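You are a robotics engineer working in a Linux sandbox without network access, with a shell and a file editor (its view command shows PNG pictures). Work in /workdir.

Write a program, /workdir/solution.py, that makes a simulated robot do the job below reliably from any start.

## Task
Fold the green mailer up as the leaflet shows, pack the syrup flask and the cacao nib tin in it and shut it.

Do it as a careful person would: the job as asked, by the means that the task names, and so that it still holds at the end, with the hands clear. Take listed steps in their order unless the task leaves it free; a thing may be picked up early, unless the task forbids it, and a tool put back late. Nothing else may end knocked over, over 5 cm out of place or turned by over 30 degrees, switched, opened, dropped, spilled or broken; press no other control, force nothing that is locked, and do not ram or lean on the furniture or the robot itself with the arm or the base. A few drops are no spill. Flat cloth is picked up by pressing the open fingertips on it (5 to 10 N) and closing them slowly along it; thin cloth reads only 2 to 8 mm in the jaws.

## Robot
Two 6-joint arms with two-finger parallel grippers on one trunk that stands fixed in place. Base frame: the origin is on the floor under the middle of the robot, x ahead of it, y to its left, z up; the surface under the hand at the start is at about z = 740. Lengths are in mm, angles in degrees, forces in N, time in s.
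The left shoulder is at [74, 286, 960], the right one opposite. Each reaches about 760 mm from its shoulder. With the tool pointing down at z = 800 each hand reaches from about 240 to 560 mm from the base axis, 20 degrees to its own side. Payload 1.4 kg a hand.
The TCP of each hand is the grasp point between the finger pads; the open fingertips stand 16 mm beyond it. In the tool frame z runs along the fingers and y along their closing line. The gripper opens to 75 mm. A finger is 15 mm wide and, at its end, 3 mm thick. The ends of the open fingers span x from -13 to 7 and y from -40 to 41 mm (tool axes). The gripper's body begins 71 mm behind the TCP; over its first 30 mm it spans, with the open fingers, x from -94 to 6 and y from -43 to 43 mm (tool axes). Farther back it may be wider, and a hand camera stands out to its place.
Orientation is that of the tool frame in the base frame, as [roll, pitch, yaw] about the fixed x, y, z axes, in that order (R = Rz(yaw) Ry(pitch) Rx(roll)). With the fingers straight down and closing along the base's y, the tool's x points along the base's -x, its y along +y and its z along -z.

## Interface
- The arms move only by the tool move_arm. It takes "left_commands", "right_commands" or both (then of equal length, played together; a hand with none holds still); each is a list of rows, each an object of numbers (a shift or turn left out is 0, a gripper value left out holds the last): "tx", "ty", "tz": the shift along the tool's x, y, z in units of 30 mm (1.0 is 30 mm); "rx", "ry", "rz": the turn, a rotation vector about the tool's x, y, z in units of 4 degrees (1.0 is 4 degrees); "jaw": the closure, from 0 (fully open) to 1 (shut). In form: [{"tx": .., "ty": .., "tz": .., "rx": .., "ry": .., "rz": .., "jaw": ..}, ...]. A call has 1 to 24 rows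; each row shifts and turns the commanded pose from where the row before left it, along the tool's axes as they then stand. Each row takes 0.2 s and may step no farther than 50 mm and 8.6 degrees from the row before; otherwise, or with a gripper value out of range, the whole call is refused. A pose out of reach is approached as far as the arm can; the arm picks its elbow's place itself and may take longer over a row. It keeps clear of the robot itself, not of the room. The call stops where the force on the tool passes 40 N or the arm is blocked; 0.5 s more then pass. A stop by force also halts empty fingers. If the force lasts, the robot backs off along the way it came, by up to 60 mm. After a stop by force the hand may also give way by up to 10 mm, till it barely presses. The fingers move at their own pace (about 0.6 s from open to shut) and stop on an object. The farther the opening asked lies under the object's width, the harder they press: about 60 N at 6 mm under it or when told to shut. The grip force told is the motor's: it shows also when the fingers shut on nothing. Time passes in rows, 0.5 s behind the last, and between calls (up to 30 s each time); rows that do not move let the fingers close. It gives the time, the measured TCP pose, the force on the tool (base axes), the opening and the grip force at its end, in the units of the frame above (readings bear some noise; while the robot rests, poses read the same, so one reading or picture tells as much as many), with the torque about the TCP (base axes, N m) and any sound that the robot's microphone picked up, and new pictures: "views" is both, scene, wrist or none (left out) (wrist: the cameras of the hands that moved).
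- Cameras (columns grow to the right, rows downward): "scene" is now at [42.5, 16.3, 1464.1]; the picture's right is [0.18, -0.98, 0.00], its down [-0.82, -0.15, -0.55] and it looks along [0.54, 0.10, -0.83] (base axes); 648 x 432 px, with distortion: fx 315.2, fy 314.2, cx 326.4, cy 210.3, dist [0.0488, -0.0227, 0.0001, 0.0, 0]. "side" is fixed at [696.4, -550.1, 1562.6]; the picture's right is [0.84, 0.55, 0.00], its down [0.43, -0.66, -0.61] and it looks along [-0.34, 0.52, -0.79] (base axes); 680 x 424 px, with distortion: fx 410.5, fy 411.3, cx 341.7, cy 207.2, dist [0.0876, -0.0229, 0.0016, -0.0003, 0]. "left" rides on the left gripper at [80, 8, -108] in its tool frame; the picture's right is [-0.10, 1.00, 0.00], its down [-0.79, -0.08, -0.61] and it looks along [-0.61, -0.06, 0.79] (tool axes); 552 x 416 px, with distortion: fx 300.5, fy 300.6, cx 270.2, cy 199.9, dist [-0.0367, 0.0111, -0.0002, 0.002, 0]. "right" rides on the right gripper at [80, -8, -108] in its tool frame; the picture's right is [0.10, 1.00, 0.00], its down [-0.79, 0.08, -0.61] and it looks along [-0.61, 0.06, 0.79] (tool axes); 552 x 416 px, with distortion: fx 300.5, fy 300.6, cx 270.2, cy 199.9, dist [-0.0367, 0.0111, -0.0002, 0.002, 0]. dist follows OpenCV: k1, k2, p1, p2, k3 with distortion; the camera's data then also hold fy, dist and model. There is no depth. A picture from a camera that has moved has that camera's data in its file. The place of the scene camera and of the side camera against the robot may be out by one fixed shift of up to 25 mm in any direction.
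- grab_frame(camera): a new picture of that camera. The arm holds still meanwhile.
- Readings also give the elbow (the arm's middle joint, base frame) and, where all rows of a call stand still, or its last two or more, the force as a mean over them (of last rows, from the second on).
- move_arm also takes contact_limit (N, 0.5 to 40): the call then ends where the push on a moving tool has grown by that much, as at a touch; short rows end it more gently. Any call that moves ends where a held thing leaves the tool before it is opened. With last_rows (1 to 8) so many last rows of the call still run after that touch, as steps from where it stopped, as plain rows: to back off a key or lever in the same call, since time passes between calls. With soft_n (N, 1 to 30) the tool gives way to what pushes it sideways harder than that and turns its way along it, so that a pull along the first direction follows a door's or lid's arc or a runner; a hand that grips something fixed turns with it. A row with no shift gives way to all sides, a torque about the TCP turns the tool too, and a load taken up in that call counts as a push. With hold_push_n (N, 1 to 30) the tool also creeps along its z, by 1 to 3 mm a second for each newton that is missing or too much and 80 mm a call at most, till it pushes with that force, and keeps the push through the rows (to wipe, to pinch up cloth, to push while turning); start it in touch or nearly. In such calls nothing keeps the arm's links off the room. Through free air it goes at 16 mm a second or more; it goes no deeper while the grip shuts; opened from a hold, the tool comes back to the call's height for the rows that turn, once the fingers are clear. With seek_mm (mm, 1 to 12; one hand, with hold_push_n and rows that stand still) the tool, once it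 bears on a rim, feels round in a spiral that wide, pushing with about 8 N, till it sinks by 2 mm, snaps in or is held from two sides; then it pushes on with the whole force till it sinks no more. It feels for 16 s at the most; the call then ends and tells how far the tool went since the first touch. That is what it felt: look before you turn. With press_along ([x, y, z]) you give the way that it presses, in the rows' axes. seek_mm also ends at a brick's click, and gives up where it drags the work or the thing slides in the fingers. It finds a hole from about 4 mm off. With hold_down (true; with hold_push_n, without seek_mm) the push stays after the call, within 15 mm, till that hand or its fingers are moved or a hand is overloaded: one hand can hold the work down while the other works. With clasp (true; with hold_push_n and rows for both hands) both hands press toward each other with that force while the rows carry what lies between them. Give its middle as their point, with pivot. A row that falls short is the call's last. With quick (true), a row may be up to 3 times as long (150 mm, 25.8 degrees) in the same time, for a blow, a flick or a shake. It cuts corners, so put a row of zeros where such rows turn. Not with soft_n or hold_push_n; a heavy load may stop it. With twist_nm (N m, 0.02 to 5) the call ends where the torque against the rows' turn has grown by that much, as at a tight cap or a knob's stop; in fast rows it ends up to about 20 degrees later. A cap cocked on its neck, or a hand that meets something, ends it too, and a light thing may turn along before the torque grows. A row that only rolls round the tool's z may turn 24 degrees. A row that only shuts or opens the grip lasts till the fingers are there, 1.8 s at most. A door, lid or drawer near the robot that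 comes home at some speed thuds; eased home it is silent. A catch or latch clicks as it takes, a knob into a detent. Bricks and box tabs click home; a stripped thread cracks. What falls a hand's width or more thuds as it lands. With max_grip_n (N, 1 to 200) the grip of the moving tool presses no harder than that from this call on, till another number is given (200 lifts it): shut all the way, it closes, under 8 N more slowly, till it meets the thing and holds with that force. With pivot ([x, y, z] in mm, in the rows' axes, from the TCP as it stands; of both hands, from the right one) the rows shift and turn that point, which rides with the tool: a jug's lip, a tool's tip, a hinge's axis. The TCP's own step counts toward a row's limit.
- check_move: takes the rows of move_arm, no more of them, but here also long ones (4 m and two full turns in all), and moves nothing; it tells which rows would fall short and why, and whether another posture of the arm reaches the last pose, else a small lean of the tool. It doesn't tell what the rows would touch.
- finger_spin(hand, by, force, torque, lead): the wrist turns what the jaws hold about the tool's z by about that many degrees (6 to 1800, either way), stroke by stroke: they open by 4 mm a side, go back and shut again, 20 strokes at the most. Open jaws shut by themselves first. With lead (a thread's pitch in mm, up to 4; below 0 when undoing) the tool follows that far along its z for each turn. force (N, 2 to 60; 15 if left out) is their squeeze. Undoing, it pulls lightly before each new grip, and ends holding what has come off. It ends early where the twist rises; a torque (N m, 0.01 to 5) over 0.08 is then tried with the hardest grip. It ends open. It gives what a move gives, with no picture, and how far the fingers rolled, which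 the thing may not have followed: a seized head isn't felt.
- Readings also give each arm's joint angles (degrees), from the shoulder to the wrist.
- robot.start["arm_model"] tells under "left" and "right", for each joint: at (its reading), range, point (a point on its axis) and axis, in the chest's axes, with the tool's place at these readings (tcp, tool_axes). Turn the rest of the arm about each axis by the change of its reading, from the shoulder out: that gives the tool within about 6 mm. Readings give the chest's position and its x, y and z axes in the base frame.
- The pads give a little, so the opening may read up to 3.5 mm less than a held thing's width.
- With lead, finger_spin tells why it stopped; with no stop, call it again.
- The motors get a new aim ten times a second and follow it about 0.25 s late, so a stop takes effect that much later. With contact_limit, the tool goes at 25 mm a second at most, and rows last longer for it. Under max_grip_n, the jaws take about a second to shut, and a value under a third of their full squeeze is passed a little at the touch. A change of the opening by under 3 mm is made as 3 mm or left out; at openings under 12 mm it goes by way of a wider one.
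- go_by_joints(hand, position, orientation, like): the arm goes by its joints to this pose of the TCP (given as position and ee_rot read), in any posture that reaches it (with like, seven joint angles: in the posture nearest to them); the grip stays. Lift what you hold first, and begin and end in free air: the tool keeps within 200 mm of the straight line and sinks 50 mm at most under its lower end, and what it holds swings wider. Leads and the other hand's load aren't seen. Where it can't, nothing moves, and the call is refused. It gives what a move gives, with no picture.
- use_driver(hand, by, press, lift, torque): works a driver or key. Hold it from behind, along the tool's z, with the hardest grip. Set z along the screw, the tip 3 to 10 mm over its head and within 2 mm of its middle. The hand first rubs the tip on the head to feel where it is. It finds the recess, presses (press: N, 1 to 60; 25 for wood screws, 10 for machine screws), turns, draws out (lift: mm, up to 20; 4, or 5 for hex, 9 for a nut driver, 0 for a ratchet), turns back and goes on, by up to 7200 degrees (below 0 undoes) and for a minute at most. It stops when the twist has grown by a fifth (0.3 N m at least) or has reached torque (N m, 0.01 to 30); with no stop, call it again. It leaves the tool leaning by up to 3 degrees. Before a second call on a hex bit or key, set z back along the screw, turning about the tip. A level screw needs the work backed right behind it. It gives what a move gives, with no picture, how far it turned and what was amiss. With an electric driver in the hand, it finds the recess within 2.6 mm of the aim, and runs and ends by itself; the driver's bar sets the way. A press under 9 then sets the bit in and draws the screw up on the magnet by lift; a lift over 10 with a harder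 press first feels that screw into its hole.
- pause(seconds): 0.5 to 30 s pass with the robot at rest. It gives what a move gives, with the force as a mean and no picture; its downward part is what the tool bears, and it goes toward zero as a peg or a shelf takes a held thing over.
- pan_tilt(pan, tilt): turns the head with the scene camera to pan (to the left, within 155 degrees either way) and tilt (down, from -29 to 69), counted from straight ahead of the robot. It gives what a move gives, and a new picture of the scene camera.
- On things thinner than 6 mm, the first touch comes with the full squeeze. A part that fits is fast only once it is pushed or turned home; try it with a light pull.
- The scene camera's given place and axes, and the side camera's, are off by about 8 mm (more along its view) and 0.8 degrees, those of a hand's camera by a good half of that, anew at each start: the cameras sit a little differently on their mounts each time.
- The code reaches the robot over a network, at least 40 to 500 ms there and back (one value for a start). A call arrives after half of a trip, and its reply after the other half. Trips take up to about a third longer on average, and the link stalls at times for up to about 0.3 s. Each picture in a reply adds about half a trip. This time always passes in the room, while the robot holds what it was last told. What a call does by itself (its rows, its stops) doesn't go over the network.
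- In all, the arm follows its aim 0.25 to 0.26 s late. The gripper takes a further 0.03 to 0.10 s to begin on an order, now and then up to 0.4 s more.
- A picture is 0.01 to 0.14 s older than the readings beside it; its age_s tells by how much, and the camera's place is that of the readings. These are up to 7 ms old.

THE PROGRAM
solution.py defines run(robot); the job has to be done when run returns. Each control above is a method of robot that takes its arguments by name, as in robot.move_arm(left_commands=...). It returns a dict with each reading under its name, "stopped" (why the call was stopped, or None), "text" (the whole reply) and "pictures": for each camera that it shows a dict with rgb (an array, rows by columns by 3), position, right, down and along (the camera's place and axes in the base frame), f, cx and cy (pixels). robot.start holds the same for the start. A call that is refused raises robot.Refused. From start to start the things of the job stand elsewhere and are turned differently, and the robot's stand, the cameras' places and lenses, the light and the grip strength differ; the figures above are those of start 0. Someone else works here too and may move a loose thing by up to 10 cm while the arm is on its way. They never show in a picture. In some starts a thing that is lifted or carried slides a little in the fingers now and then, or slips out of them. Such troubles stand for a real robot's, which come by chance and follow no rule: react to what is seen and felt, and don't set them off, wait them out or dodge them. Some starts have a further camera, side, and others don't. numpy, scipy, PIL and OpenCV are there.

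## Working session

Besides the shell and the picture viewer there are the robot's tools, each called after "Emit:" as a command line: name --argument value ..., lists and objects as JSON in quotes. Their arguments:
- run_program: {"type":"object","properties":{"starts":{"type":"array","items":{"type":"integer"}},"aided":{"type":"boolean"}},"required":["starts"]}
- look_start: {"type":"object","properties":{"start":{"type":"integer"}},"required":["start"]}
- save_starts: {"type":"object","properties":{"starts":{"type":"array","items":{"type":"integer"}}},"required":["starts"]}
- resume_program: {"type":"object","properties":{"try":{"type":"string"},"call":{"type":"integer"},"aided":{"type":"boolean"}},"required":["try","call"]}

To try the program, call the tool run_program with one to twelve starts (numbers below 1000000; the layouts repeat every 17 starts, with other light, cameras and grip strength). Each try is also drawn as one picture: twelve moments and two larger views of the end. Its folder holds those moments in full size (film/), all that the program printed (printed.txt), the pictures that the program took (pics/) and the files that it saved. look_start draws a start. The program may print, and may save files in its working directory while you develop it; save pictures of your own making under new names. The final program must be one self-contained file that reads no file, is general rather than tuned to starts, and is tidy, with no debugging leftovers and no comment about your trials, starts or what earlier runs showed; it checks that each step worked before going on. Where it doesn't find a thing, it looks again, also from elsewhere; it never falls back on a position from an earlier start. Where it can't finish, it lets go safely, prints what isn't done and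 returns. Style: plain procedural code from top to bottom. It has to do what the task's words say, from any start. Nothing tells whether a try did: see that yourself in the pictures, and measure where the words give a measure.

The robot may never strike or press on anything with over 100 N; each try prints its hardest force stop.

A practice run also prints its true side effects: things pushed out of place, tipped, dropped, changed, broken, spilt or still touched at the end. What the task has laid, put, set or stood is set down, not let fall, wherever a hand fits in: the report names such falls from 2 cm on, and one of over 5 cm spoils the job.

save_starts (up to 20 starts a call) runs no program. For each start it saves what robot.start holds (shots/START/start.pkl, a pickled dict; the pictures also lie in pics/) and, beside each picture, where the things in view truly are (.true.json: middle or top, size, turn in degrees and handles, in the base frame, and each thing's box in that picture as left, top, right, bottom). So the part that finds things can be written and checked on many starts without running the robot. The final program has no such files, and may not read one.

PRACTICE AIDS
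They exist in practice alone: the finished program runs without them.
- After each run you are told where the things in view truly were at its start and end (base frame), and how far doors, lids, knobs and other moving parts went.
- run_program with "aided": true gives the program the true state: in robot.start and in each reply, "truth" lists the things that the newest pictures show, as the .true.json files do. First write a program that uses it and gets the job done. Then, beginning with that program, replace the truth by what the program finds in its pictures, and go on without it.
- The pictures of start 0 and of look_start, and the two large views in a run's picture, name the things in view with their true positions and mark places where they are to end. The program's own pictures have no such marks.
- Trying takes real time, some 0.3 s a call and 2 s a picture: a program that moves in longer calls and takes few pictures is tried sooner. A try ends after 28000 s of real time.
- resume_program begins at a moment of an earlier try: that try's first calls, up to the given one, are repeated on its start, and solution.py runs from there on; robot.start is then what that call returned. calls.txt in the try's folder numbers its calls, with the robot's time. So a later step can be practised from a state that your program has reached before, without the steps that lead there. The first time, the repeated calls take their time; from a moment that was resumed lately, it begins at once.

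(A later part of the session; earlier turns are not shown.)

```bash
cd /workdir; ls; cat core.py
```

```text
L.py
__pycache__
box.py
cal.pkl
cam.py
core.py
crop.py
dev.py
dry.py
drydir
e1.py
e10.py
e11.py
e12.py
e13.py
e14.py
e15.py
e16.py
e17.py
e2.py
e3.py
e4.py
e5.py
e6.py
e7.py
e8.py
e9.py
fitk.py
geo.py
last.sh
lib0.py
mk.sh
model.py
mont.py
pics
runs
search.py
shots
solution.py
start0
steps.py
t.py
t2.py
truth.py
v
vis0.py
x.py
from collections import namedtuple

import cv2
import numpy as np
from scipy.optimize import least_squares
from scipy.spatial.transform import Rotation

HANDS = ('left', 'right')
TABLE = 740.0
CARD = 2.8
S = {}


# ---------------------------------------------------------------- geometry

def vec(*a):
    return np.array(a, float)


def norm(v):
    return float(np.linalg.norm(v))


def unit(v):
    return np.asarray(v, float) / norm(v)


def rv(v):
    return cv2.Rodrigues(np.radians(np.asarray(v, float)))[0]


def rlog(R):
    return Rotation.from_matrix(R).as_rotvec(degrees=True)


def rot(axis, angle):
    a = np.radians(np.asarray(angle, float))
    i, j = (axis + 1) % 3, (axis + 2) % 3
    R = np.zeros(a.shape + (3, 3))
    R[..., axis, axis] = 1
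    R[..., i, i] = R[..., j, j] = np.cos(a)
    R[..., j, i] = np.sin(a)
    R[..., i, j] = -np.sin(a)
    return R


def frame(z, x):
    z = unit(z)
    x = unit(np.asarray(x, float) - z * (z @ x))
    return np.column_stack([x, np.cross(z, x), z])


def compose(a, b):
    return a[0] + a[1] @ b[0], a[1] @ b[1]


def invert(a):
    return -a[1].T @ a[0], a[1].T


def blend(a, b, f):
    return a[0] + (b[0] - a[0]) * f, a[1] @ rv(rlog(a[1].T @ b[1]) * f)


# ---------------------------------------------------------------- arms

DOWN = frame([0, 0, -1], vec(-1, 0, 0))
TIP = vec(44, 0, 182.3)
LIMITS = np.array([[-148, 173], [-88, 118], [2, 175], [-88, 88], [2, 178], [-118, 118]], float)
STIFFNESS = vec(80, 80, 80, 10, 10, 10)
# place and turn of a working point of the hand, the force and moment (N, N mm) that it exerts there,
# and that point from the fingertips
Spot = namedtuple('Spot', 'p R push point')
# joint offsets, sag per N m, shift of the arm's foot, shift and turn of its camera
ARM_MEAN = vec(0, 0, 0, 0, 0, 0, 0, .05, .3, .7, .5, 0, 0, 0, 0, 0, 0, 0, 0, 0, 0)
ARM_SPREAD = vec(1, 1, 2, 3, 3, 3, .01, .15, .3, .8, .8, .01, 7, 4, 3, 5, 5, 5, .4, .4, .4)


def side(hand):
    return 1 if hand == 'left' else -1


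def other(hand):
    return 'right' if hand == 'left' else 'left'


def spot(pose, push=(0, 0, 0), point=(0, 0, 0), twist=(0, 0, 0)):
    return Spot(vec(*pose[0]), pose[1], vec(*push, *twist), vec(*point))


def chain(hand, q):
    """Fingertip poses, joint places and joint axes for rows of joint angles."""
    s = side(hand)
    q = np.atleast_2d(q)
    links = [[60, 300 * s, 960], [20, 0, 0], [0, 0, 264], [-60, 0, 245], [0, 0, -74], [0, 0, 0]]
    signs = vec(-s, 1, 1, 1, s, s)
    angles = (q - [0, 0, 0, 180, 90, 0]) * signs
    p, R, places, axes = np.zeros((len(q), 3)), np.tile(np.eye(3), (len(q), 1, 1)), [], []
    for k, axis in enumerate((2, 1, 1, 1, 0, 2)):
        p = p + R @ vec(*links[k])
        R = R @ rot(axis, angles[:, k])
        places.append(p)
        axes.append(R[:, :, axis] * signs[k])
    R = R @ DOWN
    return p + R @ TIP, R, np.stack(places, 1), np.stack(axes, 1)


def ik(hand, pose):
    """Joint angles for a fingertip pose, and their margin to the limits."""
    s = side(hand)
    w = pose[0] - pose[1] @ TIP - [60, s * 300, 960]
    heading = np.degrees(np.arctan2(w[1], w[0]))
    M = rot(2, -heading) @ pose[1] @ DOWN.T
    pitch = np.arctan2(M[0, 2], M[2, 2])
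    swing = np.degrees(np.arcsin(np.clip(-M[1, 2], -1, 1)))
    roll = np.degrees(np.arctan2(M[1, 0], M[1, 1]))
    r, z = np.hypot(w[0], w[1]) - 20 + 74 * np.sin(pitch), w[2] + 74 * np.cos(pitch)
    fore, d = np.hypot(60, 245), np.hypot(r, z)
    bend = np.arccos(np.clip((d * d - 264 ** 2 - fore ** 2) / (528 * fore), -1, 1))
    upper = np.degrees(np.arctan2(r, z) - np.arctan2(fore * np.sin(bend), 264 + fore * np.cos(bend)))
    elbow = np.degrees(bend + np.arctan2(60, 245))
    q = vec(-s * heading, upper, elbow, np.degrees(pitch) + 180 - upper - elbow, 90 + s * swing, s * roll)
    return q, min((q - LIMITS[:, 0]).min(), (LIMITS[:, 1] - q).min(), (264 + fore - d) / 2)


def true_poses(hand, q, x):
    """Where the fingertips really are at the joint readings q, given the arm's errors x."""
    _, R, O, A = chain(hand, q)
    load = np.zeros((len(O), 6))
    masses = [(1.2, (O[:, 1] + O[:, 2]) / 2, 2), (1.0, (O[:, 2] + O[:, 3]) / 2, 3),
              (.45, .3 * O[:, 3] + .7 * O[:, 4], 4), (1.1, O[:, 4] + R @ vec(5, 0, 55), 6)]
    for mass, place, k in masses:
        load[:, :k] += (np.cross(place[:, None] - O, [0, 0, -.00981 * mass]) * A).sum(-1)[:, :k]
    p, R, _, _ = chain(hand, q + x[:6] + x[6:12] * load)
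    return p + x[12:15], R


def corrected(hand, pose, bend=0):
    """The true pose at a pose as read; bend is a further turn of the joints."""
    q = ik(hand, pose)[0]
    p0, R0, _, _ = chain(hand, q)
    p, R = true_poses(hand, q + bend, S['arm'][hand])
    return pose[0] + p[0] - p0[0], R[0] @ R0[0].T @ pose[1]


def commanded(hand, goal):
    """What to command so that the soft arm gets to a spot and pushes there as the spot says."""
    pose = goal.p - goal.R @ goal.point, goal.R
    guess = pose[0], rv(rlog(pose[1]))
    for _ in range(4):
        p, R = corrected(hand, guess)
        guess = guess[0] + pose[0] - p, guess[1] @ rv(rlog(R.T @ pose[1]))
    q = ik(hand, guess)[0]
    p0, R0, O, A = chain(hand, q)
    torque = ((np.cross(goal.p - O[0], goal.push[:3]) + goal.push[3:]) * A[0]).sum(1) / 1000
    p, R, _, _ = chain(hand, q + torque * (np.degrees(1 / STIFFNESS) + S['arm'][hand][6:12]))
    return guess[0] + p[0] - p0[0], R[0] @ R0[0].T @ guess[1]


def reading(hand, reply=None):
    reply = reply or S['reply']
    R = Rotation.from_euler('xyz', reply[hand + '_ee_rot'], degrees=True).as_matrix()
    return vec(*reply[hand + '_position']) + 16 * R[:, 2], R


def tip(hand):
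    """The true pose of the fingertips, with what the load bends beyond the motors."""
    pose = reading(hand)
    torque = STIFFNESS * np.radians(ik(hand, pose)[0] - ik(hand, S['command'][hand])[0])
    return corrected(hand, pose, torque * S['arm'][hand][6:12])


def here(hand):
    """The spot where the hand's working point is."""
    p, R = tip(hand)
    point = S['aim'][hand].point
    return Spot(p + R @ point, R, np.zeros(6), point)


def force(hand):
    return vec(*S['reply'][hand + '_ft_force'])


def rest_at_reading(hand):
    S['command'][hand] = reading(hand)
    S['aim'][hand] = here(hand)


def begin(robot):
    S.update(robot=robot, reply=robot.start, arm={h: ARM_MEAN.copy() for h in HANDS}, command={})
    S['aim'] = {h: Spot(None, None, None, np.zeros(3)) for h in HANDS}
    for h in HANDS:
        rest_at_reading(h)


def between(a, b, f):
    return Spot(*blend(a, b, f), a.push + (b.push - a.push) * f, a.point + (b.point - a.point) * f)


def rows_for(hand, spots):
    rows, (p, R) = [], S['command'][hand]
    for goal in spots:
        q, Q = commanded(hand, goal)
        step = np.r_[R.T @ (q - 16 * Q[:, 2] - p + 16 * R[:, 2]) / 30, rlog(R.T @ Q) / 4]
        rows.append(dict(zip(('tx', 'ty', 'tz', 'rx', 'ry', 'rz'), step.tolist())))
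        p, R = q, Q
    return rows, (p, R)


def move(step=35.0, gap=None, gradual=False, rest=0, **options):
    """Take one hand or both through lists of spots, in step; False if the call ended early."""
    paths = {h: options.pop(h) for h in HANDS if h in options}
    paths = {h: [S['aim'][h]] + (path if isinstance(path, list) else [path]) for h, path in paths.items()}
    legs = max(len(path) for path in paths.values())
    spots = {h: [] for h in paths}
    for k in range(1, legs):
        ends = {h: (path + path[-1:] * legs)[k - 1:k + 1] for h, path in paths.items()}
        n = 1
        for h, (a, b) in ends.items():
            c, d = commanded(h, a), commanded(h, b)
            n = max(n, norm(b.p - a.p) / step, norm(d[0] - c[0]) / max(step, 15), norm(rlog(c[1].T @ d[1])) / 7)
        for h, (a, b) in ends.items():
            spots[h] += [between(a, b, f) for f in np.linspace(0, 1, int(np.ceil(n)) + 1)[1:]]
    spots = {h: path + path[-1:] * rest for h, path in spots.items()}
    count = max(len(path) for path in spots.values())
    began = {h: S['reply'][h + '_opening'] for h in spots}
    for first in range(0, count, 24):
        arguments = {k: v for k, v in options.items() if k != 'views' or first + 24 >= count}
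        for h, path in spots.items():
            rows, S['command'][h] = rows_for(h, path[first:first + 24])
            opening = gap.get(h) if isinstance(gap, dict) else gap
            if opening is not None:
                for k, row in enumerate(rows, first + 1):
                    share = min(1, k / (count - rest)) if gradual else 1
                    row['jaw'] = float(np.clip(1 - (began[h] + (opening - began[h]) * share) / 75, 0, 1))
            arguments[h + '_commands'], S['aim'][h] = rows, path[first:first + 24][-1]
        S['reply'] = reply = S['robot'].move_arm(**arguments)
        if reply['stopped'] or 'as far as the arm can' in reply['text']:
            for h in paths:
                rest_at_reading(h)
            return False
    return True


# ---------------------------------------------------------------- cameras

def camera_pose(picture):
    u, _, v = np.linalg.svd(np.column_stack([picture['right'], picture['down'], picture['along']]))
    return vec(*picture['position']), u @ v


def project(picture, pose, points):
    Y = (np.asarray(points, float) - pose[0]) @ pose[1]
    z = np.maximum(Y[..., 2], 5)
    x, y = Y[..., 0] / z, Y[..., 1] / z
    k1, k2, p1, p2, k3 = picture.get('dist', np.zeros(5))
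    r = np.minimum(x * x + y * y, 2.5)
    g = 1 + r * (k1 + r * (k2 + r * k3))
    return np.stack([picture['f'] * (x * g + 2 * p1 * x * y + p2 * (r + 2 * x * x)) + picture['cx'],
                     picture.get('fy', picture['f']) * (y * g + p1 * (r + 2 * y * y) + 2 * p2 * x * y)
                     + picture['cy']], -1)


def sample(image, uv):
    return cv2.remap(image, np.float32(uv[..., 0]), np.float32(uv[..., 1]), cv2.INTER_LINEAR)


def mount(hand, x):
    p, R = S['mount'][hand]
    return p + x[15:18], rv(x[18:21]) @ R


HALF = np.array([(0, -114.6), (7, -117.5), (10, -124.6), (93, -124.6), (93, -122.5), (120, -121), (143, -108),
                 (143, -62), (140, -58.8), (93, -58.8), (93, -57.2), (163.5, -57.2), (163.5, -53.2), (235.7, -50.8),
                 (235.7, 50.8), (163.5, 53.2), (163.5, 57.2), (93, 57.2), (93, 58.8), (140, 58.8), (143, 62),
                 (143, 108), (120, 121), (93, 122.5), (83, 127), (100, 131.7), (112.5, 138.3), (125, 148.7),
                 (135, 161), (142.5, 174), (142.5, 207.5), (83, 229), (83, 236), (77.7, 236), (77.7, 279),
                 (75.5, 288), (69, 295), (60, 297.3), (0, 297.3)], float)
OUTLINE = np.vstack([HALF, HALF[-2:0:-1] * [-1, 1]])


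def rim(polygon, step=4.0):
    """Points along an anticlockwise polygon, and their outward normals."""
    points, normals = [], []
    for a, b in zip(polygon, np.roll(polygon, -1, 0)):
        n = int(norm(b - a) / step)
        for k in range(n):
            points.append([*(a + (b - a) * (k + .5) / n), 0])
            normals.append(unit([b[1] - a[1], a[0] - b[0], 0]))
    return np.array(points), np.array(normals)


def fit_flat(picture, pose, search=10):
    """The camera's pose against the flat blank, from the blank's outline, with its information matrix."""
    p, R = pose
    image = cv2.GaussianBlur(picture['rgb'].astype(np.float32), (0, 0), .7)
    red = image[..., 0].copy()
    green = np.float32((image[..., 1] > 1.15 * red) & (image[..., 1] > 40))
    bright = np.float32((red > 100) & (image[..., 1] < 1.1 * red))
    edge, N = rim(OUTLINE)
    soft = cv2.GaussianBlur(green - bright, (0, 0), 3)
    turns = [R @ rv([a, b, 0]) for a in range(-search, search + 1) for b in range(-search, search + 1)]
    scores = [sample(soft, project(picture, (p, Q), np.stack([edge - 4 * N, edge + 4 * N]))) for Q in turns]
    R = turns[np.argmax([np.maximum(v[0], 0) @ np.maximum(-v[1], 0) for v in scores])]
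    for reach in (14, 9, 5, 3, 3):
        P = edge + np.outer(((p - edge) * N).sum(1) < 0, [0, 0, CARD])
        uv = project(picture, (p, R), P)
        n = (project(picture, (p, R), P + np.cross([0, 0, 1], N)) - uv)[:, ::-1] * [1, -1]
        n *= (np.sign(((project(picture, (p, R), P + N) - uv) * n).sum(1)) / (np.hypot(*n.T) + 1e-9))[:, None]
        s = np.arange(-reach - 4, reach + 4.1, .5)
        lines = uv[:, None] + s[None, :, None] * n[:, None]
        values = sample(red, lines)
        slope = values[:, 9:-7] - values[:, 7:-9]
        good = slope * (sample(green, lines)[:, :-16] > .9) * (sample(bright, lines)[:, 16:] > .9)
        i = np.arange(len(P))
        k = np.clip(np.argmax(good * np.exp(-(s[8:-8] / reach) ** 2 / 2), 1), 1, good.shape[1] - 2)
        ok = (good[i, k] > 12) & ((P - p) @ R[:, 2] > 30)
        if ok.sum() < 40:
            return None
        bend = np.minimum(slope[i, k - 1] - 2 * slope[i, k] + slope[i, k + 1], -1e-3)
        offset = s[8:-8][k] + .5 * np.clip(.5 * (slope[i, k - 1] - slope[i, k + 1]) / bend, -1, 1)
        found = uv + offset[:, None] * n

        def misses(x):
            d = project(picture, (p + x[:3], rv(x[3:]) @ R), P[ok]) - found[ok]
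            return np.r_[(d * n[ok]).sum(1), x[:3] / 20, x[3:] / 5]

        fit = least_squares(misses, np.zeros(6), loss='cauchy', f_scale=reach / 4)
        p, R = p + fit.x[:3], rv(fit.x[3:]) @ R
    if np.median(abs(fit.fun)) > .7:
        return None
    spread = 2 * np.linalg.inv(fit.jac.T @ fit.jac) + np.diag([.5] * 3 + [.1] * 3) ** 2
    return dict(pose=(p, R), count=int(ok.sum()), weight=np.linalg.cholesky(np.linalg.inv(spread)).T)


def fingertips(hand, reply):
    """Pairs of (point in the fingertip frame, its pixel) for the finger ends in a wrist picture."""
    picture, gap = reply['pictures'][hand], reply[hand + '_opening']
    pairs = []
    for y in ((-gap / 2 - 1, gap / 2 + 1) if gap > 20 else (0,)):
        point = vec(5.5, y, 0)
        u, v = np.int32(project(picture, S['mount'][hand], point)) - [45, 35]
        patch = cv2.GaussianBlur(picture['rgb'][v:v + 80, u:u + 90, 1].astype(np.float32), (0, 0), .6)
        patch = cv2.resize(patch, None, fx=4, fy=4, interpolation=cv2.INTER_CUBIC)
        dark = np.percentile(patch[-40:], 12)
        level = (dark + np.percentile(patch[:60], 40)) / 2
        for _ in range(2):
            count, labels, stats, _ = cv2.connectedComponentsWithStats(np.uint8(patch < level))
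            rooted = [k for k in range(1, count) if stats[k, 1] + stats[k, 3] == len(patch) and stats[k, 1] > 24]
            if not rooted:
                break
            k = max(rooted, key=lambda j: stats[j, 4])
            top = stats[k, 1]
            columns = np.nonzero(labels[top:top + 10] == k)[1]
            above = patch[top - 20:top - 8, int(columns.mean())].mean()
            level = (patch[top + 10:top + 24, int(columns.mean())].mean() + above) / 2
        else:
            if np.ptp(columns) < 56 and above > 1.4 * dark:
                pairs.append((point, vec(u + (columns.mean() + .5) / 4 - .5, v + top / 4 - .5)))
    return pairs


def box_frame(x):
    return vec(x[0], x[1], TABLE), rot(2, x[2])


def calibrate(views, tips, lenses, guess, spread):
    """Fit both arms' errors and the blank's place to wrist views of the blank and of the fingertips."""
    def unpack(y):
        arms = {h: ARM_MEAN + ARM_SPREAD * y[3 + 21 * k:24 + 21 * k] for k, h in enumerate(HANDS)}
        return guess + spread * y[:3], arms

    def misses(y):
        place, arms = unpack(y)
        out = []
        for h in HANDS:
            m = mount(h, arms[h])
            out += [(project(lenses[h], m, point) - pixel) / .7 for point, pixel in tips[h]]
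            if views[h]:
                for view, *pose in zip(views[h], *true_poses(h, np.array([v['q'] for v in views[h]]), arms[h])):
                    p, R = compose(invert(box_frame(place)), compose(pose, m))
                    turn = np.degrees(cv2.Rodrigues(R @ view['pose'][1].T)[0][:, 0])
                    out.append(view['weight'] @ np.r_[p - view['pose'][0], turn])
        r = np.concatenate(out)
        return np.r_[y, r / (1 + r * r / 4) ** .25]

    fit = least_squares(misses, np.zeros(45))
    S['place'], S['arm'] = unpack(fit.x)
    return float(np.sqrt(np.mean(fit.fun[45:] ** 2)))
```

```bash
cd /workdir; cat box.py dev.py; cat mk.sh
```

```text
# ---------------------------------------------------------------- the mailer

# each panel's parent, a point of its crease and the way it extends from there, in the flat blank
CREASES = {'fw': ('base', (0, -56.5), (0, -1)), 'bw': ('base', (0, 56.5), (0, 1)),
           'l': ('bw', (0, 125.6), (0, 1)), 'tf': ('l', (0, 235.3), (0, 1))}
for letter, sign in (('r', 1), ('l', -1)):
    for name, parent, x in (('ow', 'base', 93.2), ('wt', letter + 'ow', 162.3), ('iw', letter + 'wt', 169),
                            ('fe', 'fw', 90), ('be', 'bw', 90), ('lw', 'l', 82)):
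        CREASES[letter + name] = parent, (sign * x, 0), (sign, 0)


def panel(name, folds):
    """The pose that takes the flat blank to where this panel is, given the angles of the creases."""
    if name == 'base':
        return np.zeros(3), np.eye(3)
    parent, point, way = CREASES[name]
    point, R = vec(*point, CARD / 2), rv(np.cross([*way, 0], [0, 0, 1]) * folds.get(name, 0))
    return compose(panel(parent, folds), (point - R @ point, R))


def on(name, folds, point):
    p, R = panel(name, folds)
    return p + R @ vec(*point)


def ori(hand, yaw=0, out=0, back=0):
    """Fingers down in the mailer's axes: yaw 0 has the camera to the front, 90 to the hand's own side;
    the hand leans out to that side and back toward the robot."""
    s = side(hand)
    return rv([back, -s * out, 0]) @ rot(2, 90 - s * yaw) @ DOWN


def at(p, R, push=(0, 0, 0), point=(0, 0, 0), twist=(0, 0, 0)):
    """A spot given in the mailer's axes."""
    axes = S['box'][1]
    return spot(compose(S['box'], (vec(*p), R)), axes @ vec(*push), point, axes @ vec(*twist))


def local(pose):
    return compose(invert(S['box']), pose)

import pickle,time
T0=time.time()
np.set_printoptions(precision=1, suppress=True, linewidth=200)
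LOG=[]
def log(*a):
    LOG.append(' '.join(str(x) for x in a)); open('out.txt','w').write('\n'.join(LOG)+'\n')
def show(tag,*hands):
    r=S['reply']
    extra=[l for l in r['text'].split('\n') if not l.startswith(('t:','left_','right_','chest','head','left joints','right joints'))]
    log(tag,'t',r['t'],*[f"| {h[0]} {local(here(h))[0]} lag {local(S['aim'][h])[0]-local(here(h))[0]} F {S['box'][1].T@force(h)} o {r[h+'_opening']:.0f}" for h in hands],'|',angles(),*[e[-110:] for e in extra])
def angles():
    T=S['reply'].get('truth',[]); o=[]
    for t in T:
        if 'now' in t and abs(t['now'])>1.5: o.append(''.join(w[0] for w in t['name'].split()[2:])+'=%.0f'%t['now'])
    for t in T:
        if t['name']=='green mailer': o.append('box(%d,%d,%d,%d,t%d)'%(*t['centre'],t['yaw'],t['tilt']))
    return ' '.join(sorted(o))
def ang(n):
    for t in S['reply'].get('truth',[]):
        if 'now' in t and ''.join(w[0] for w in t['name'].split()[2:])==n: return t['now']
def snap(*cams):
    for c in cams:
        r=S['robot'].grab_frame(camera=c); S['reply']={**S['reply'],**{k:r[k] for k in ('truth','pictures') if k in r}}
def plain(x):
    if isinstance(x,np.ndarray): return np.round(x,6).tolist()
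    if isinstance(x,dict): return {k:plain(v) for k,v in x.items()}
    if isinstance(x,(list,tuple)): return [plain(v) for v in x]
    if isinstance(x,np.generic): return x.item()
    return x
def mark(name):
    open(name+'.state','w').write(repr(plain({k:S[k] for k in S if k not in ('robot','reply')}))); log('MARK',name,'t',S['reply']['t'],'calls',len(REC))
REC=[]
class Spy:
    def __init__(s,r): s.r=r; s.start=r.start
    def __getattr__(s,n):
        f=getattr(s.r,n)
        def g(**k):
            o=f(**k)
            REC.append((n,{a:b for a,b in k.items() if 'commands' not in a},dict(S['command']),{a:b for a,b in o.items() if a!='pictures'}))
            pickle.dump(REC,open('rec.pkl','wb'))
            return o
        return g
def unplain(v):
    if isinstance(v,dict): return {k:unplain(x) for k,x in v.items()}
    if not isinstance(v,list) or not v: return v
    try: a=np.array(v,float)
    except ValueError: return tuple(unplain(x) for x in v)
    return Rotation.from_matrix(a).as_matrix() if a.shape==(3,3) and abs(np.linalg.det(a)-1)<.01 else a
def restore(robot,st):
    begin(Spy(robot)); S.update(unplain(st))
    if 'box' not in S: S['box']=box_frame(S['place'])
    S.setdefault('folds',{})
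    for h in HANDS:
        a=S['aim'][h]; S['aim'][h]=Spot(a[0],a[1],np.r_[a[2],0,0,0][:6],a[3]) if 'aim' in st else spot(corrected(h,S['command'][h]))
def truth_place(r):
    d={t['name']:t for t in r['truth']}; P=lambda n:np.array(d['green mailer '+n]['centre'][:2])
    v=sum(P('right '+n)-P('left '+n) for n in('inner wall','wall top','outer wall','front ear','back ear') if 'green mailer right '+n in d and 'green mailer left '+n in d)
    return vec(*d['green mailer']['centre'][:2],np.degrees(np.arctan2(v[1],v[0])))
def park(h): return spot((vec(280,330*side(h),940),DOWN))
class Stop(Exception): pass
def go(tag=None,**k):
    hands=[h for h in HANDS if h in k]; ok=move(**k)
    if tag or not ok: show(tag or 'FAIL',*hands)
    if not ok: raise Stop
def run(robot):
    try: main(robot)
    except Stop: log('stopped')
def A(*n): return [ang(k) for k in n]
def dry(): return globals().get('DRY')
def true_place(guess):
    if dry(): S['place']=np.array(guess,float)
    else: snap('scene'); S['place']=truth_place(S['reply'])
    S['box']=box_frame(S['place'])

def true_box(guess):
    if dry(): S['place']=np.array(guess,float)
    else:
        snap('scene'); t=[t for t in S['reply']['truth'] if t['name']=='green mailer']
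        if t: S['place']=vec(*t[0]['centre'][:2],t[0]['yaw'])
    S['box']=box_frame(S['place'])
def tilted(edge,y,yaw,angle):
    R=rot(2,yaw)@rot(0,-angle); return vec(*edge)-R@vec(0,y,0),R
def pad(h,lean,roll=0,yaw=0):
    s=side(h); return rot(2,s*yaw)@rot(1,-s*lean)@rot(0,roll)@ori(h)
def finger(R,way,gap,x=0,up=0):
    """the tip of the finger that lies toward way"""
    return x,np.sign(R[:,1]@vec(*way))*gap/2,-up
def near(tag,h,goal,tol=3,tries=3,mask=(1,1,1),**k):
    """move, then shift the command by what is missing"""
    path=goal if isinstance(goal,list) else [goal]; goal=path[-1]; go(**{h:path},**k); bias=np.zeros(3); B=S['box'][1]; n=0
    for n in range(tries):
        lag=B@(B.T@(goal.p-here(h).p)*mask)
        if norm(lag)<tol or dry(): break
        bias=bias+lag; go(**{h:goal._replace(p=goal.p+bias)})
    log(tag,'t',S['reply']['t'],h[0],local(here(h))[0],'bias',B.T@bias,'F',B.T@force(h),'o%.0f'%S['reply'][h+'_opening'],'|',angles(),*[l for l in S['reply']['text'].split('\n') if 'sound' in l or 'click' in l])
#!/bin/bash
# mk.sh exp.py [statefile]
( cat core.py; [ -f box.py ] && cat box.py; cat dev.py; [ -n "$2" ] && echo "ST=$(cat $2)"; cat $1 ) > solution.py
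python3 -m py_compile solution.py
```

```bash
cd /workdir; cat steps.py e17.py
```

```text
def F(**k): S['folds'].update(k)
def holder(b,x,lean,back=18,gap=30):
    s=side(b); Rb=ori(b,0,lean,back)
    return lambda z,F=0,N=0: at((-s*x-s*z*lean/150,-3-z*.15,z),Rb,(s*N,0,-F),finger(Rb,(-s,0,-.5),gap))
def hold(b,*k):
    H=holder(b,*k); go(gap=k[3] if len(k)>3 else 30,**{b:[H(130),H(40)]}); go('hold',step=15,**{b:[H(8),H(3,18)]})
def unhold(b,*k):
    H=holder(b,*k); go(**{b:[H(8),H(130)]})
def ear_spot(a,t,e,f,F):
    s=-side(a); wall='bw' if t>0 else 'fw'; ear=('r' if s>0 else 'l')+wall[0]+'e'
    R=rot(2,-s*14)@ori(a,-66,43) if t>0 else rot(2,s*10)@ori(a,-84,43)
    f={wall:f,ear:e}; return at(on(ear,f,(s*124,t*83,-3)),R,F*panel(ear,f)[1][:,2])
def overfold(a,t):
    s=-side(a); wall='bw' if t>0 else 'fw'; ear=('r' if s>0 else 'l')+wall[0]+'e'; E=lambda *k:ear_spot(a,t,*k); R=E(0,0,0).R; R=S['box'][1].T@R
    go(gap=0,**{a:[at((s*160,t*40,70),R),at((s*125,t*45,42),R)]})
    F(**{wall:58,ear:158}); near('over',a,[E(80,60,1),E(115,60,2),E(140,60,2),E(162,60,2)],step=12,mask=(1,1,0),tol=5,tries=1); snap('side')
    F(**{wall:55,ear:82}); go('out',step=20,**{a:[E(125,60,1),E(90,60,0),at((s*140,t*40,45),R)]})
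def door_spot(a,angle,r,lean,F):
    s=-side(a); c,n=np.cos(np.radians(angle)),np.sin(np.radians(angle)); R=rot(0,angle/10)@pad(a,lean)
    return at((s*(93.2+r*c+1.4*n),-5,1.4+r*n-1.4*c),R,(-s*F*n,0,F*c),finger(R,(s,0,-.5),75,5))
def raise_wall(a,t):
    s=-side(a); wall='bw' if t>0 else 'fw'; R=ori(a,-90,47); gap=24
    P=lambda y,z,F=0,N=0: at((s*74,t*y,z),R,(0,-t*N,-F),finger(R,(0,t,0),gap,-5))
    go(gap=gap,**{a:[P(54,98)]}); go('on',step=8,**{a:[P(54,78),P(54,70,4)]})
    F(**{wall:80}); go('wall',step=8,**{a:[P(42,68,5,.5),P(26,66,5,.5)]})
    g=here(a); F(**{wall:68}); go('left',step=12,**{a:[g._replace(p=g.p+[0,0,8]),g._replace(p=g.p+[0,0,32])]})
def rails(b):
    s=-side(b); R=ori(b,-90,47); P=lambda z,F=0: at((s*72,0,z),R,(0,0,-F),(-5,0,0))
    go(gap=75,**{b:[P(95)]}); near('over',b,P(82),tol=2,tries=2,mask=(0,1,0)); bias=S['aim'][b].p-P(82).p; Q=lambda *k:P(*k)._replace(p=P(*k).p+bias)
    go('touch',step=6,**{b:[Q(74),Q(68,8)]}); snap('side',b)
    F(fw=90,bw=90); go('rails',step=1.5,gap=50,gradual=True,**{b:Q(66,12)})
    go('rails',step=1.5,gap=30,gradual=True,**{b:Q(62,15)}); snap('side',b)
def W(a,lean,x,z,N=0,T=0,gap=58):
    s=-side(a); R=rot(0,20)@pad(a,lean); return at((s*x,-14,z),R,(-s*N,0,-T),finger(R,(s,0,-.5),gap))
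def sounds(): return [l for l in S['reply']['text'].split('\n') if not l.startswith(('t:','left','right','chest','head'))]
def seat(a,F_=24):
    s=-side(a); R=ori(a,-86,47); P=lambda z,F=0: at((s*66,-3,z),R,(0,0,-F),(-5,0,0))
    go(gap=0,**{a:[P(100)]}); go('seat',step=8,rest=1,**{a:[P(78),P(72,F_)]}); go('seated',**{a:[P(76),P(100)]})
def scoop(a):
    s=-side(a); gap=40
    def P(R,x,z,N=0,T=0,gap=40): return at((s*x,-5,z),R,(-s*N,0,T),finger(R,(s,0,-.5),gap,5))
    R1=pad(a,12,5,10); R2=pad(a,30,5,10); R3=pad(a,55,5,10)
    go(gap=gap,**{a:[at((s*200,0,90),ori(a,-60,35)),P(R1,245,60)]})
    go('down',step=20,**{a:[P(R1,243,14),P(R1,243,0,0,-2.5)]}); z0=local(here(a))[0][2]
    go('lift',step=4,**{a:[P(R1,236,z0,2,-2.5),P(R1,236,z0,3.5,-2.5),P(R1,236,z0,3,0),P(R1,235,z0+16,3,1)]})
    go('off',step=12,**{a:[P(R1,235,z0+16),P(R1,250,z0+18),P(R2,246,z0+10),P(R2,244,z0+1,0,-2.5)]})
    go('scoop',step=6,**{a:[P(R2,236,z0+1,3.5,-2.5),P(R3,235,z0+2,3.5,-2),P(R3,215,z0+2,2.5,-1)]})
def wrap(a):
    b=other(a); s=-side(a); w='r' if s>0 else 'l'; n=(w+'ow',w+'wt',w+'iw')
    def G(*f): S['folds'].update(zip(n,f)); F(**{w+'fe':90,w+'be':90})
    G(85,0,0); go('w1',step=15,gap=58,gradual=True,**{a:[W(a,66,170,40),W(a,62,125,50,1)]})
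    G(90,45,10); near('w2',a,W(a,52,99,54,2.5,1.5),step=12,mask=(1,0,1))
    G(90,97,25); go('w4',step=12,**{a:[W(a,25,98,56,2,3),W(a,0,98,55,0,4)]}); snap('side')
    G(90,90,78); go('w6',step=5,gap=22,gradual=True,**{a:[W(a,0,97,35,0,4,44),W(a,0,96,24,0,2,22)]})
    G(90,90,90); go('w8',gap=0,max_grip_n=200,rest=4,**{a:W(a,0,96,22,0,1,10)})
    go('open',gap=40,rest=1,**{a:W(a,0,96,22,0,0,10)}); go(**{a:W(a,0,110,100,0,0,40)}); snap('scene'); log(angles())
def thing(name,guess):
    if dry(): return guess
    snap('scene'); t=[t for t in S['reply']['truth'] if t['name']==name]
    return (*t[0]['centre'][:2],t[0]['yaw']) if t else guess
def pack(a,name,guess,floor):
    x,y,yaw=thing(name,guess); s=-side(a); lean=20
    R=max([rot(2,yaw+k+90*s)@rot(2,-90)@rot(2,90)@ori(a,90,lean) for k in (90,270)],key=lambda R:ik(a,(vec(x,y,750),R))[1])
    P=lambda z,F=0: spot((vec(x,y,TABLE+z),R),(0,0,-F)); log(name,R[:,1],yaw)
    go(gap=75,**{a:[P(110),P(40)]}); near('at',a,P(6),step=15,tol=2); g=S['aim'][a]
    go('grip',gap=0,max_grip_n=25,rest=5,**{a:g}); z=here(a).p[2]-TABLE
    Q=lambda h,F=0: at((0,2,z+floor+h),ori(a,90,lean),(0,0,-F))
    go('carry',**{a:[P(100),Q(100-floor)]}); near('over',a,Q(20),tol=2,step=20); snap('side',a)
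    bias=S['aim'][a].p-Q(20).p; g=Q(-1,2); g=g._replace(p=g.p+bias)
    go('down',step=8,**{a:g}); go('let',gap=64,rest=3,**{a:g._replace(push=np.zeros(6))})
    go('up',**{a:[Q(100-floor),at((s*170,-20,150),ori(a,90,35))]}); snap('scene'); log([(t['name'],t['centre'],t['yaw']) for t in S['reply'].get('truth',[]) if t['name']==name])
def both(f): return {h:f(h) for h in HANDS}
def wings():
    B=86
    def P(h,w,L=36,lean=52):
        s=-side(h); n=('r' if s>0 else 'l')+'lw'; up=L-36
        G=(vec(s*(82+L),125.6+58+up*.7,CARD/2),rot(0,-90)@ori(h,90,lean))
        p,R=compose(panel(n,{'bw':B,n:w}),G); return at(p,R)
    go(gap=50,**both(lambda h:P(h,0,90))); go('wing',step=20,**both(lambda h:P(h,0))); snap('side')
    go('pinch',gap=0,max_grip_n=200,rest=2,**both(lambda h:P(h,0)))
    F(rlw=100,llw=100); go('turn',step=15,**both(lambda h:[P(h,w) for w in (25,50,75,100)])); snap('side','scene'); log(angles())
    F(rlw=52,llw=52); go('back',step=15,**both(lambda h:[P(h,w) for w in (75,52)]))
    go('open',gap=30,rest=1,**both(lambda h:P(h,52))); go(**both(lambda h:P(h,52,85))); snap('scene'); log(angles()); mark('wings1')
    def Q(h,x,gap,N=0,front=36):
        s=-side(h); R=rot(0,-90)@ori(h,90,70); p,R=compose(panel('l',{'bw':B}),(vec(s*x,125.6+55,front),R))
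        return at(p,R,(-s*N,0,0),finger(R,(0,-1,0),gap))
    go(gap=54,**both(lambda h:Q(h,160,54))); go('in',step=15,**both(lambda h:Q(h,120,54)))
    F(rlw=128,llw=128); go('push',step=12,**both(lambda h:[Q(h,85,54,2.5),Q(h,55,54,2.5)])); snap('side')
    F(rlw=172,llw=172); go('squeeze',step=4,gap=7,gradual=True,rest=2,**both(lambda h:Q(h,55,7,0,7))); snap('side','scene'); log(angles())
    F(rlw=93,llw=93); go('open',step=8,gap=54,gradual=True,**both(lambda h:Q(h,62,54))); go(**both(lambda h:Q(h,150,54))); snap('scene'); log(angles()); mark('wings2')
def lid(a):
    b=other(a); s=-side(a); B=86
    R=ori(b,-86,47); H=lambda z,F=0: at((-s*86,-12,z),ori(b,-86,42),(0,0,-F),(-5,0,0))
    def P(l,t,x=60,D=0,M=0):
        f=dict(bw=B,l=l,tf=t); F(**f); G=(vec(s*x,235.3+30+(x-60)*.25,CARD/2),rot(0,-90)@ori(a,-90,76))
        p,R=compose(panel('tf',f),G); return at(p,R,-D*panel('l',f)[1][:,1],twist=(M,0,0))
    go(gap=50,**{a:[P(0,0,150)]}); go('tuck',step=20,**{a:P(0,0)}); go('pinch',gap=0,rest=2,**{a:P(0,0)}); snap('side')
    go('fold',step=15,**{a:[P(10,30,D=2.5,M=300),P(22,65,D=2.5,M=340),P(35,100,D=2.5,M=340)]}); snap('side','scene'); log(angles())
    near('above',a,P(58,108,D=2,M=340),step=12,tol=3); snap('side','scene',b); log(angles()); mark('above')
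    near('in',a,P(77,107,D=2,M=340),step=8,tol=3); snap('side','scene',b); log(angles()); mark('in')
    g=S['aim'][a]._replace(push=np.zeros(6)); go('open',gap=12,rest=2,**{a:g}); go('out',**{a:g._replace(p=g.p-60*g.R[:,2])}); snap('side','scene'); log(angles()); mark('out')
    T=lambda z,F=0: at((s*10,-28,z),ori(a,60,15),(0,0,-F))
    go(gap=0,**{a:[at((s*120,-30,170),ori(a,30,40)),T(140)]}); F(l=92,tf=90); go('press',step=10,**{a:[T(95),T(74,6),T(70,18)]}); snap('side'); go('off',**{a:[T(76),T(130)]})
def main(robot):
    restore(robot,ST); S['folds'].update(fw=86,bw=86,rwt=90,riw=90); a='right'; b='left'; true_box((368,8,-90))
    go(right=W(a,0,112,105,0,0,50)); seat(a); snap('scene',b); log(angles()); mark('seated')
    go(right=at((60,-10,150),ori(a,0,12,18))); hold(a,32,10,18,0)
    R=ori(b,-90,47); P=lambda x,z,F=0,N=0: at((-x,0,z),R,(N,0,-F),(-5,0,0))
    go('ears in',step=6,left=[P(72,62,6,2),P(56,64,4,2)]); go('free',left=[P(60,95)]); snap('scene',b); log(angles())
    F(lbe=80,lfe=84); scoop(b); D=lambda *k:door_spot(b,*k)
    go('raise',step=12,gap=75,gradual=True,left=D(20,85,60,1))
    F(low=60,lbe=88,lfe=88); go('raise',step=12,left=[D(35,72,60,2),D(60,64,55,2.5)])
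    F(low=88); go('raise',step=12,left=[D(88,60,48,2.5)]); snap('side')
    F(low=44); go('back',step=20,left=[D(60,66,55,1),D(40,76,60,0),D(35,170,60,0)]); go(gap=20,left=W(b,66,235,32,gap=20)); snap('scene'); log(angles()); mark('ldoor')
    wrap(b); seat(b); unhold(a,32,10,18,0); go(right=park(a),left=park(b)); true_box((368,8,-90)); snap('side'); log(angles()); mark('box')
    if not dry() and (ang('liw') or 90)<70: return
    pack(b,'syrup flask',(363,335,62),CARD); pack(a,'cacao nib tin',(369,-333,85),CARD+22); true_box((368,8,-90)); mark('packed')
    wings(); true_box((368,8,-90)); go(left=at((-220,0,150),ori(b,30,40))); lid(a)
    go(right=park(a),left=park(b)); snap('side','scene'); log(angles())
```

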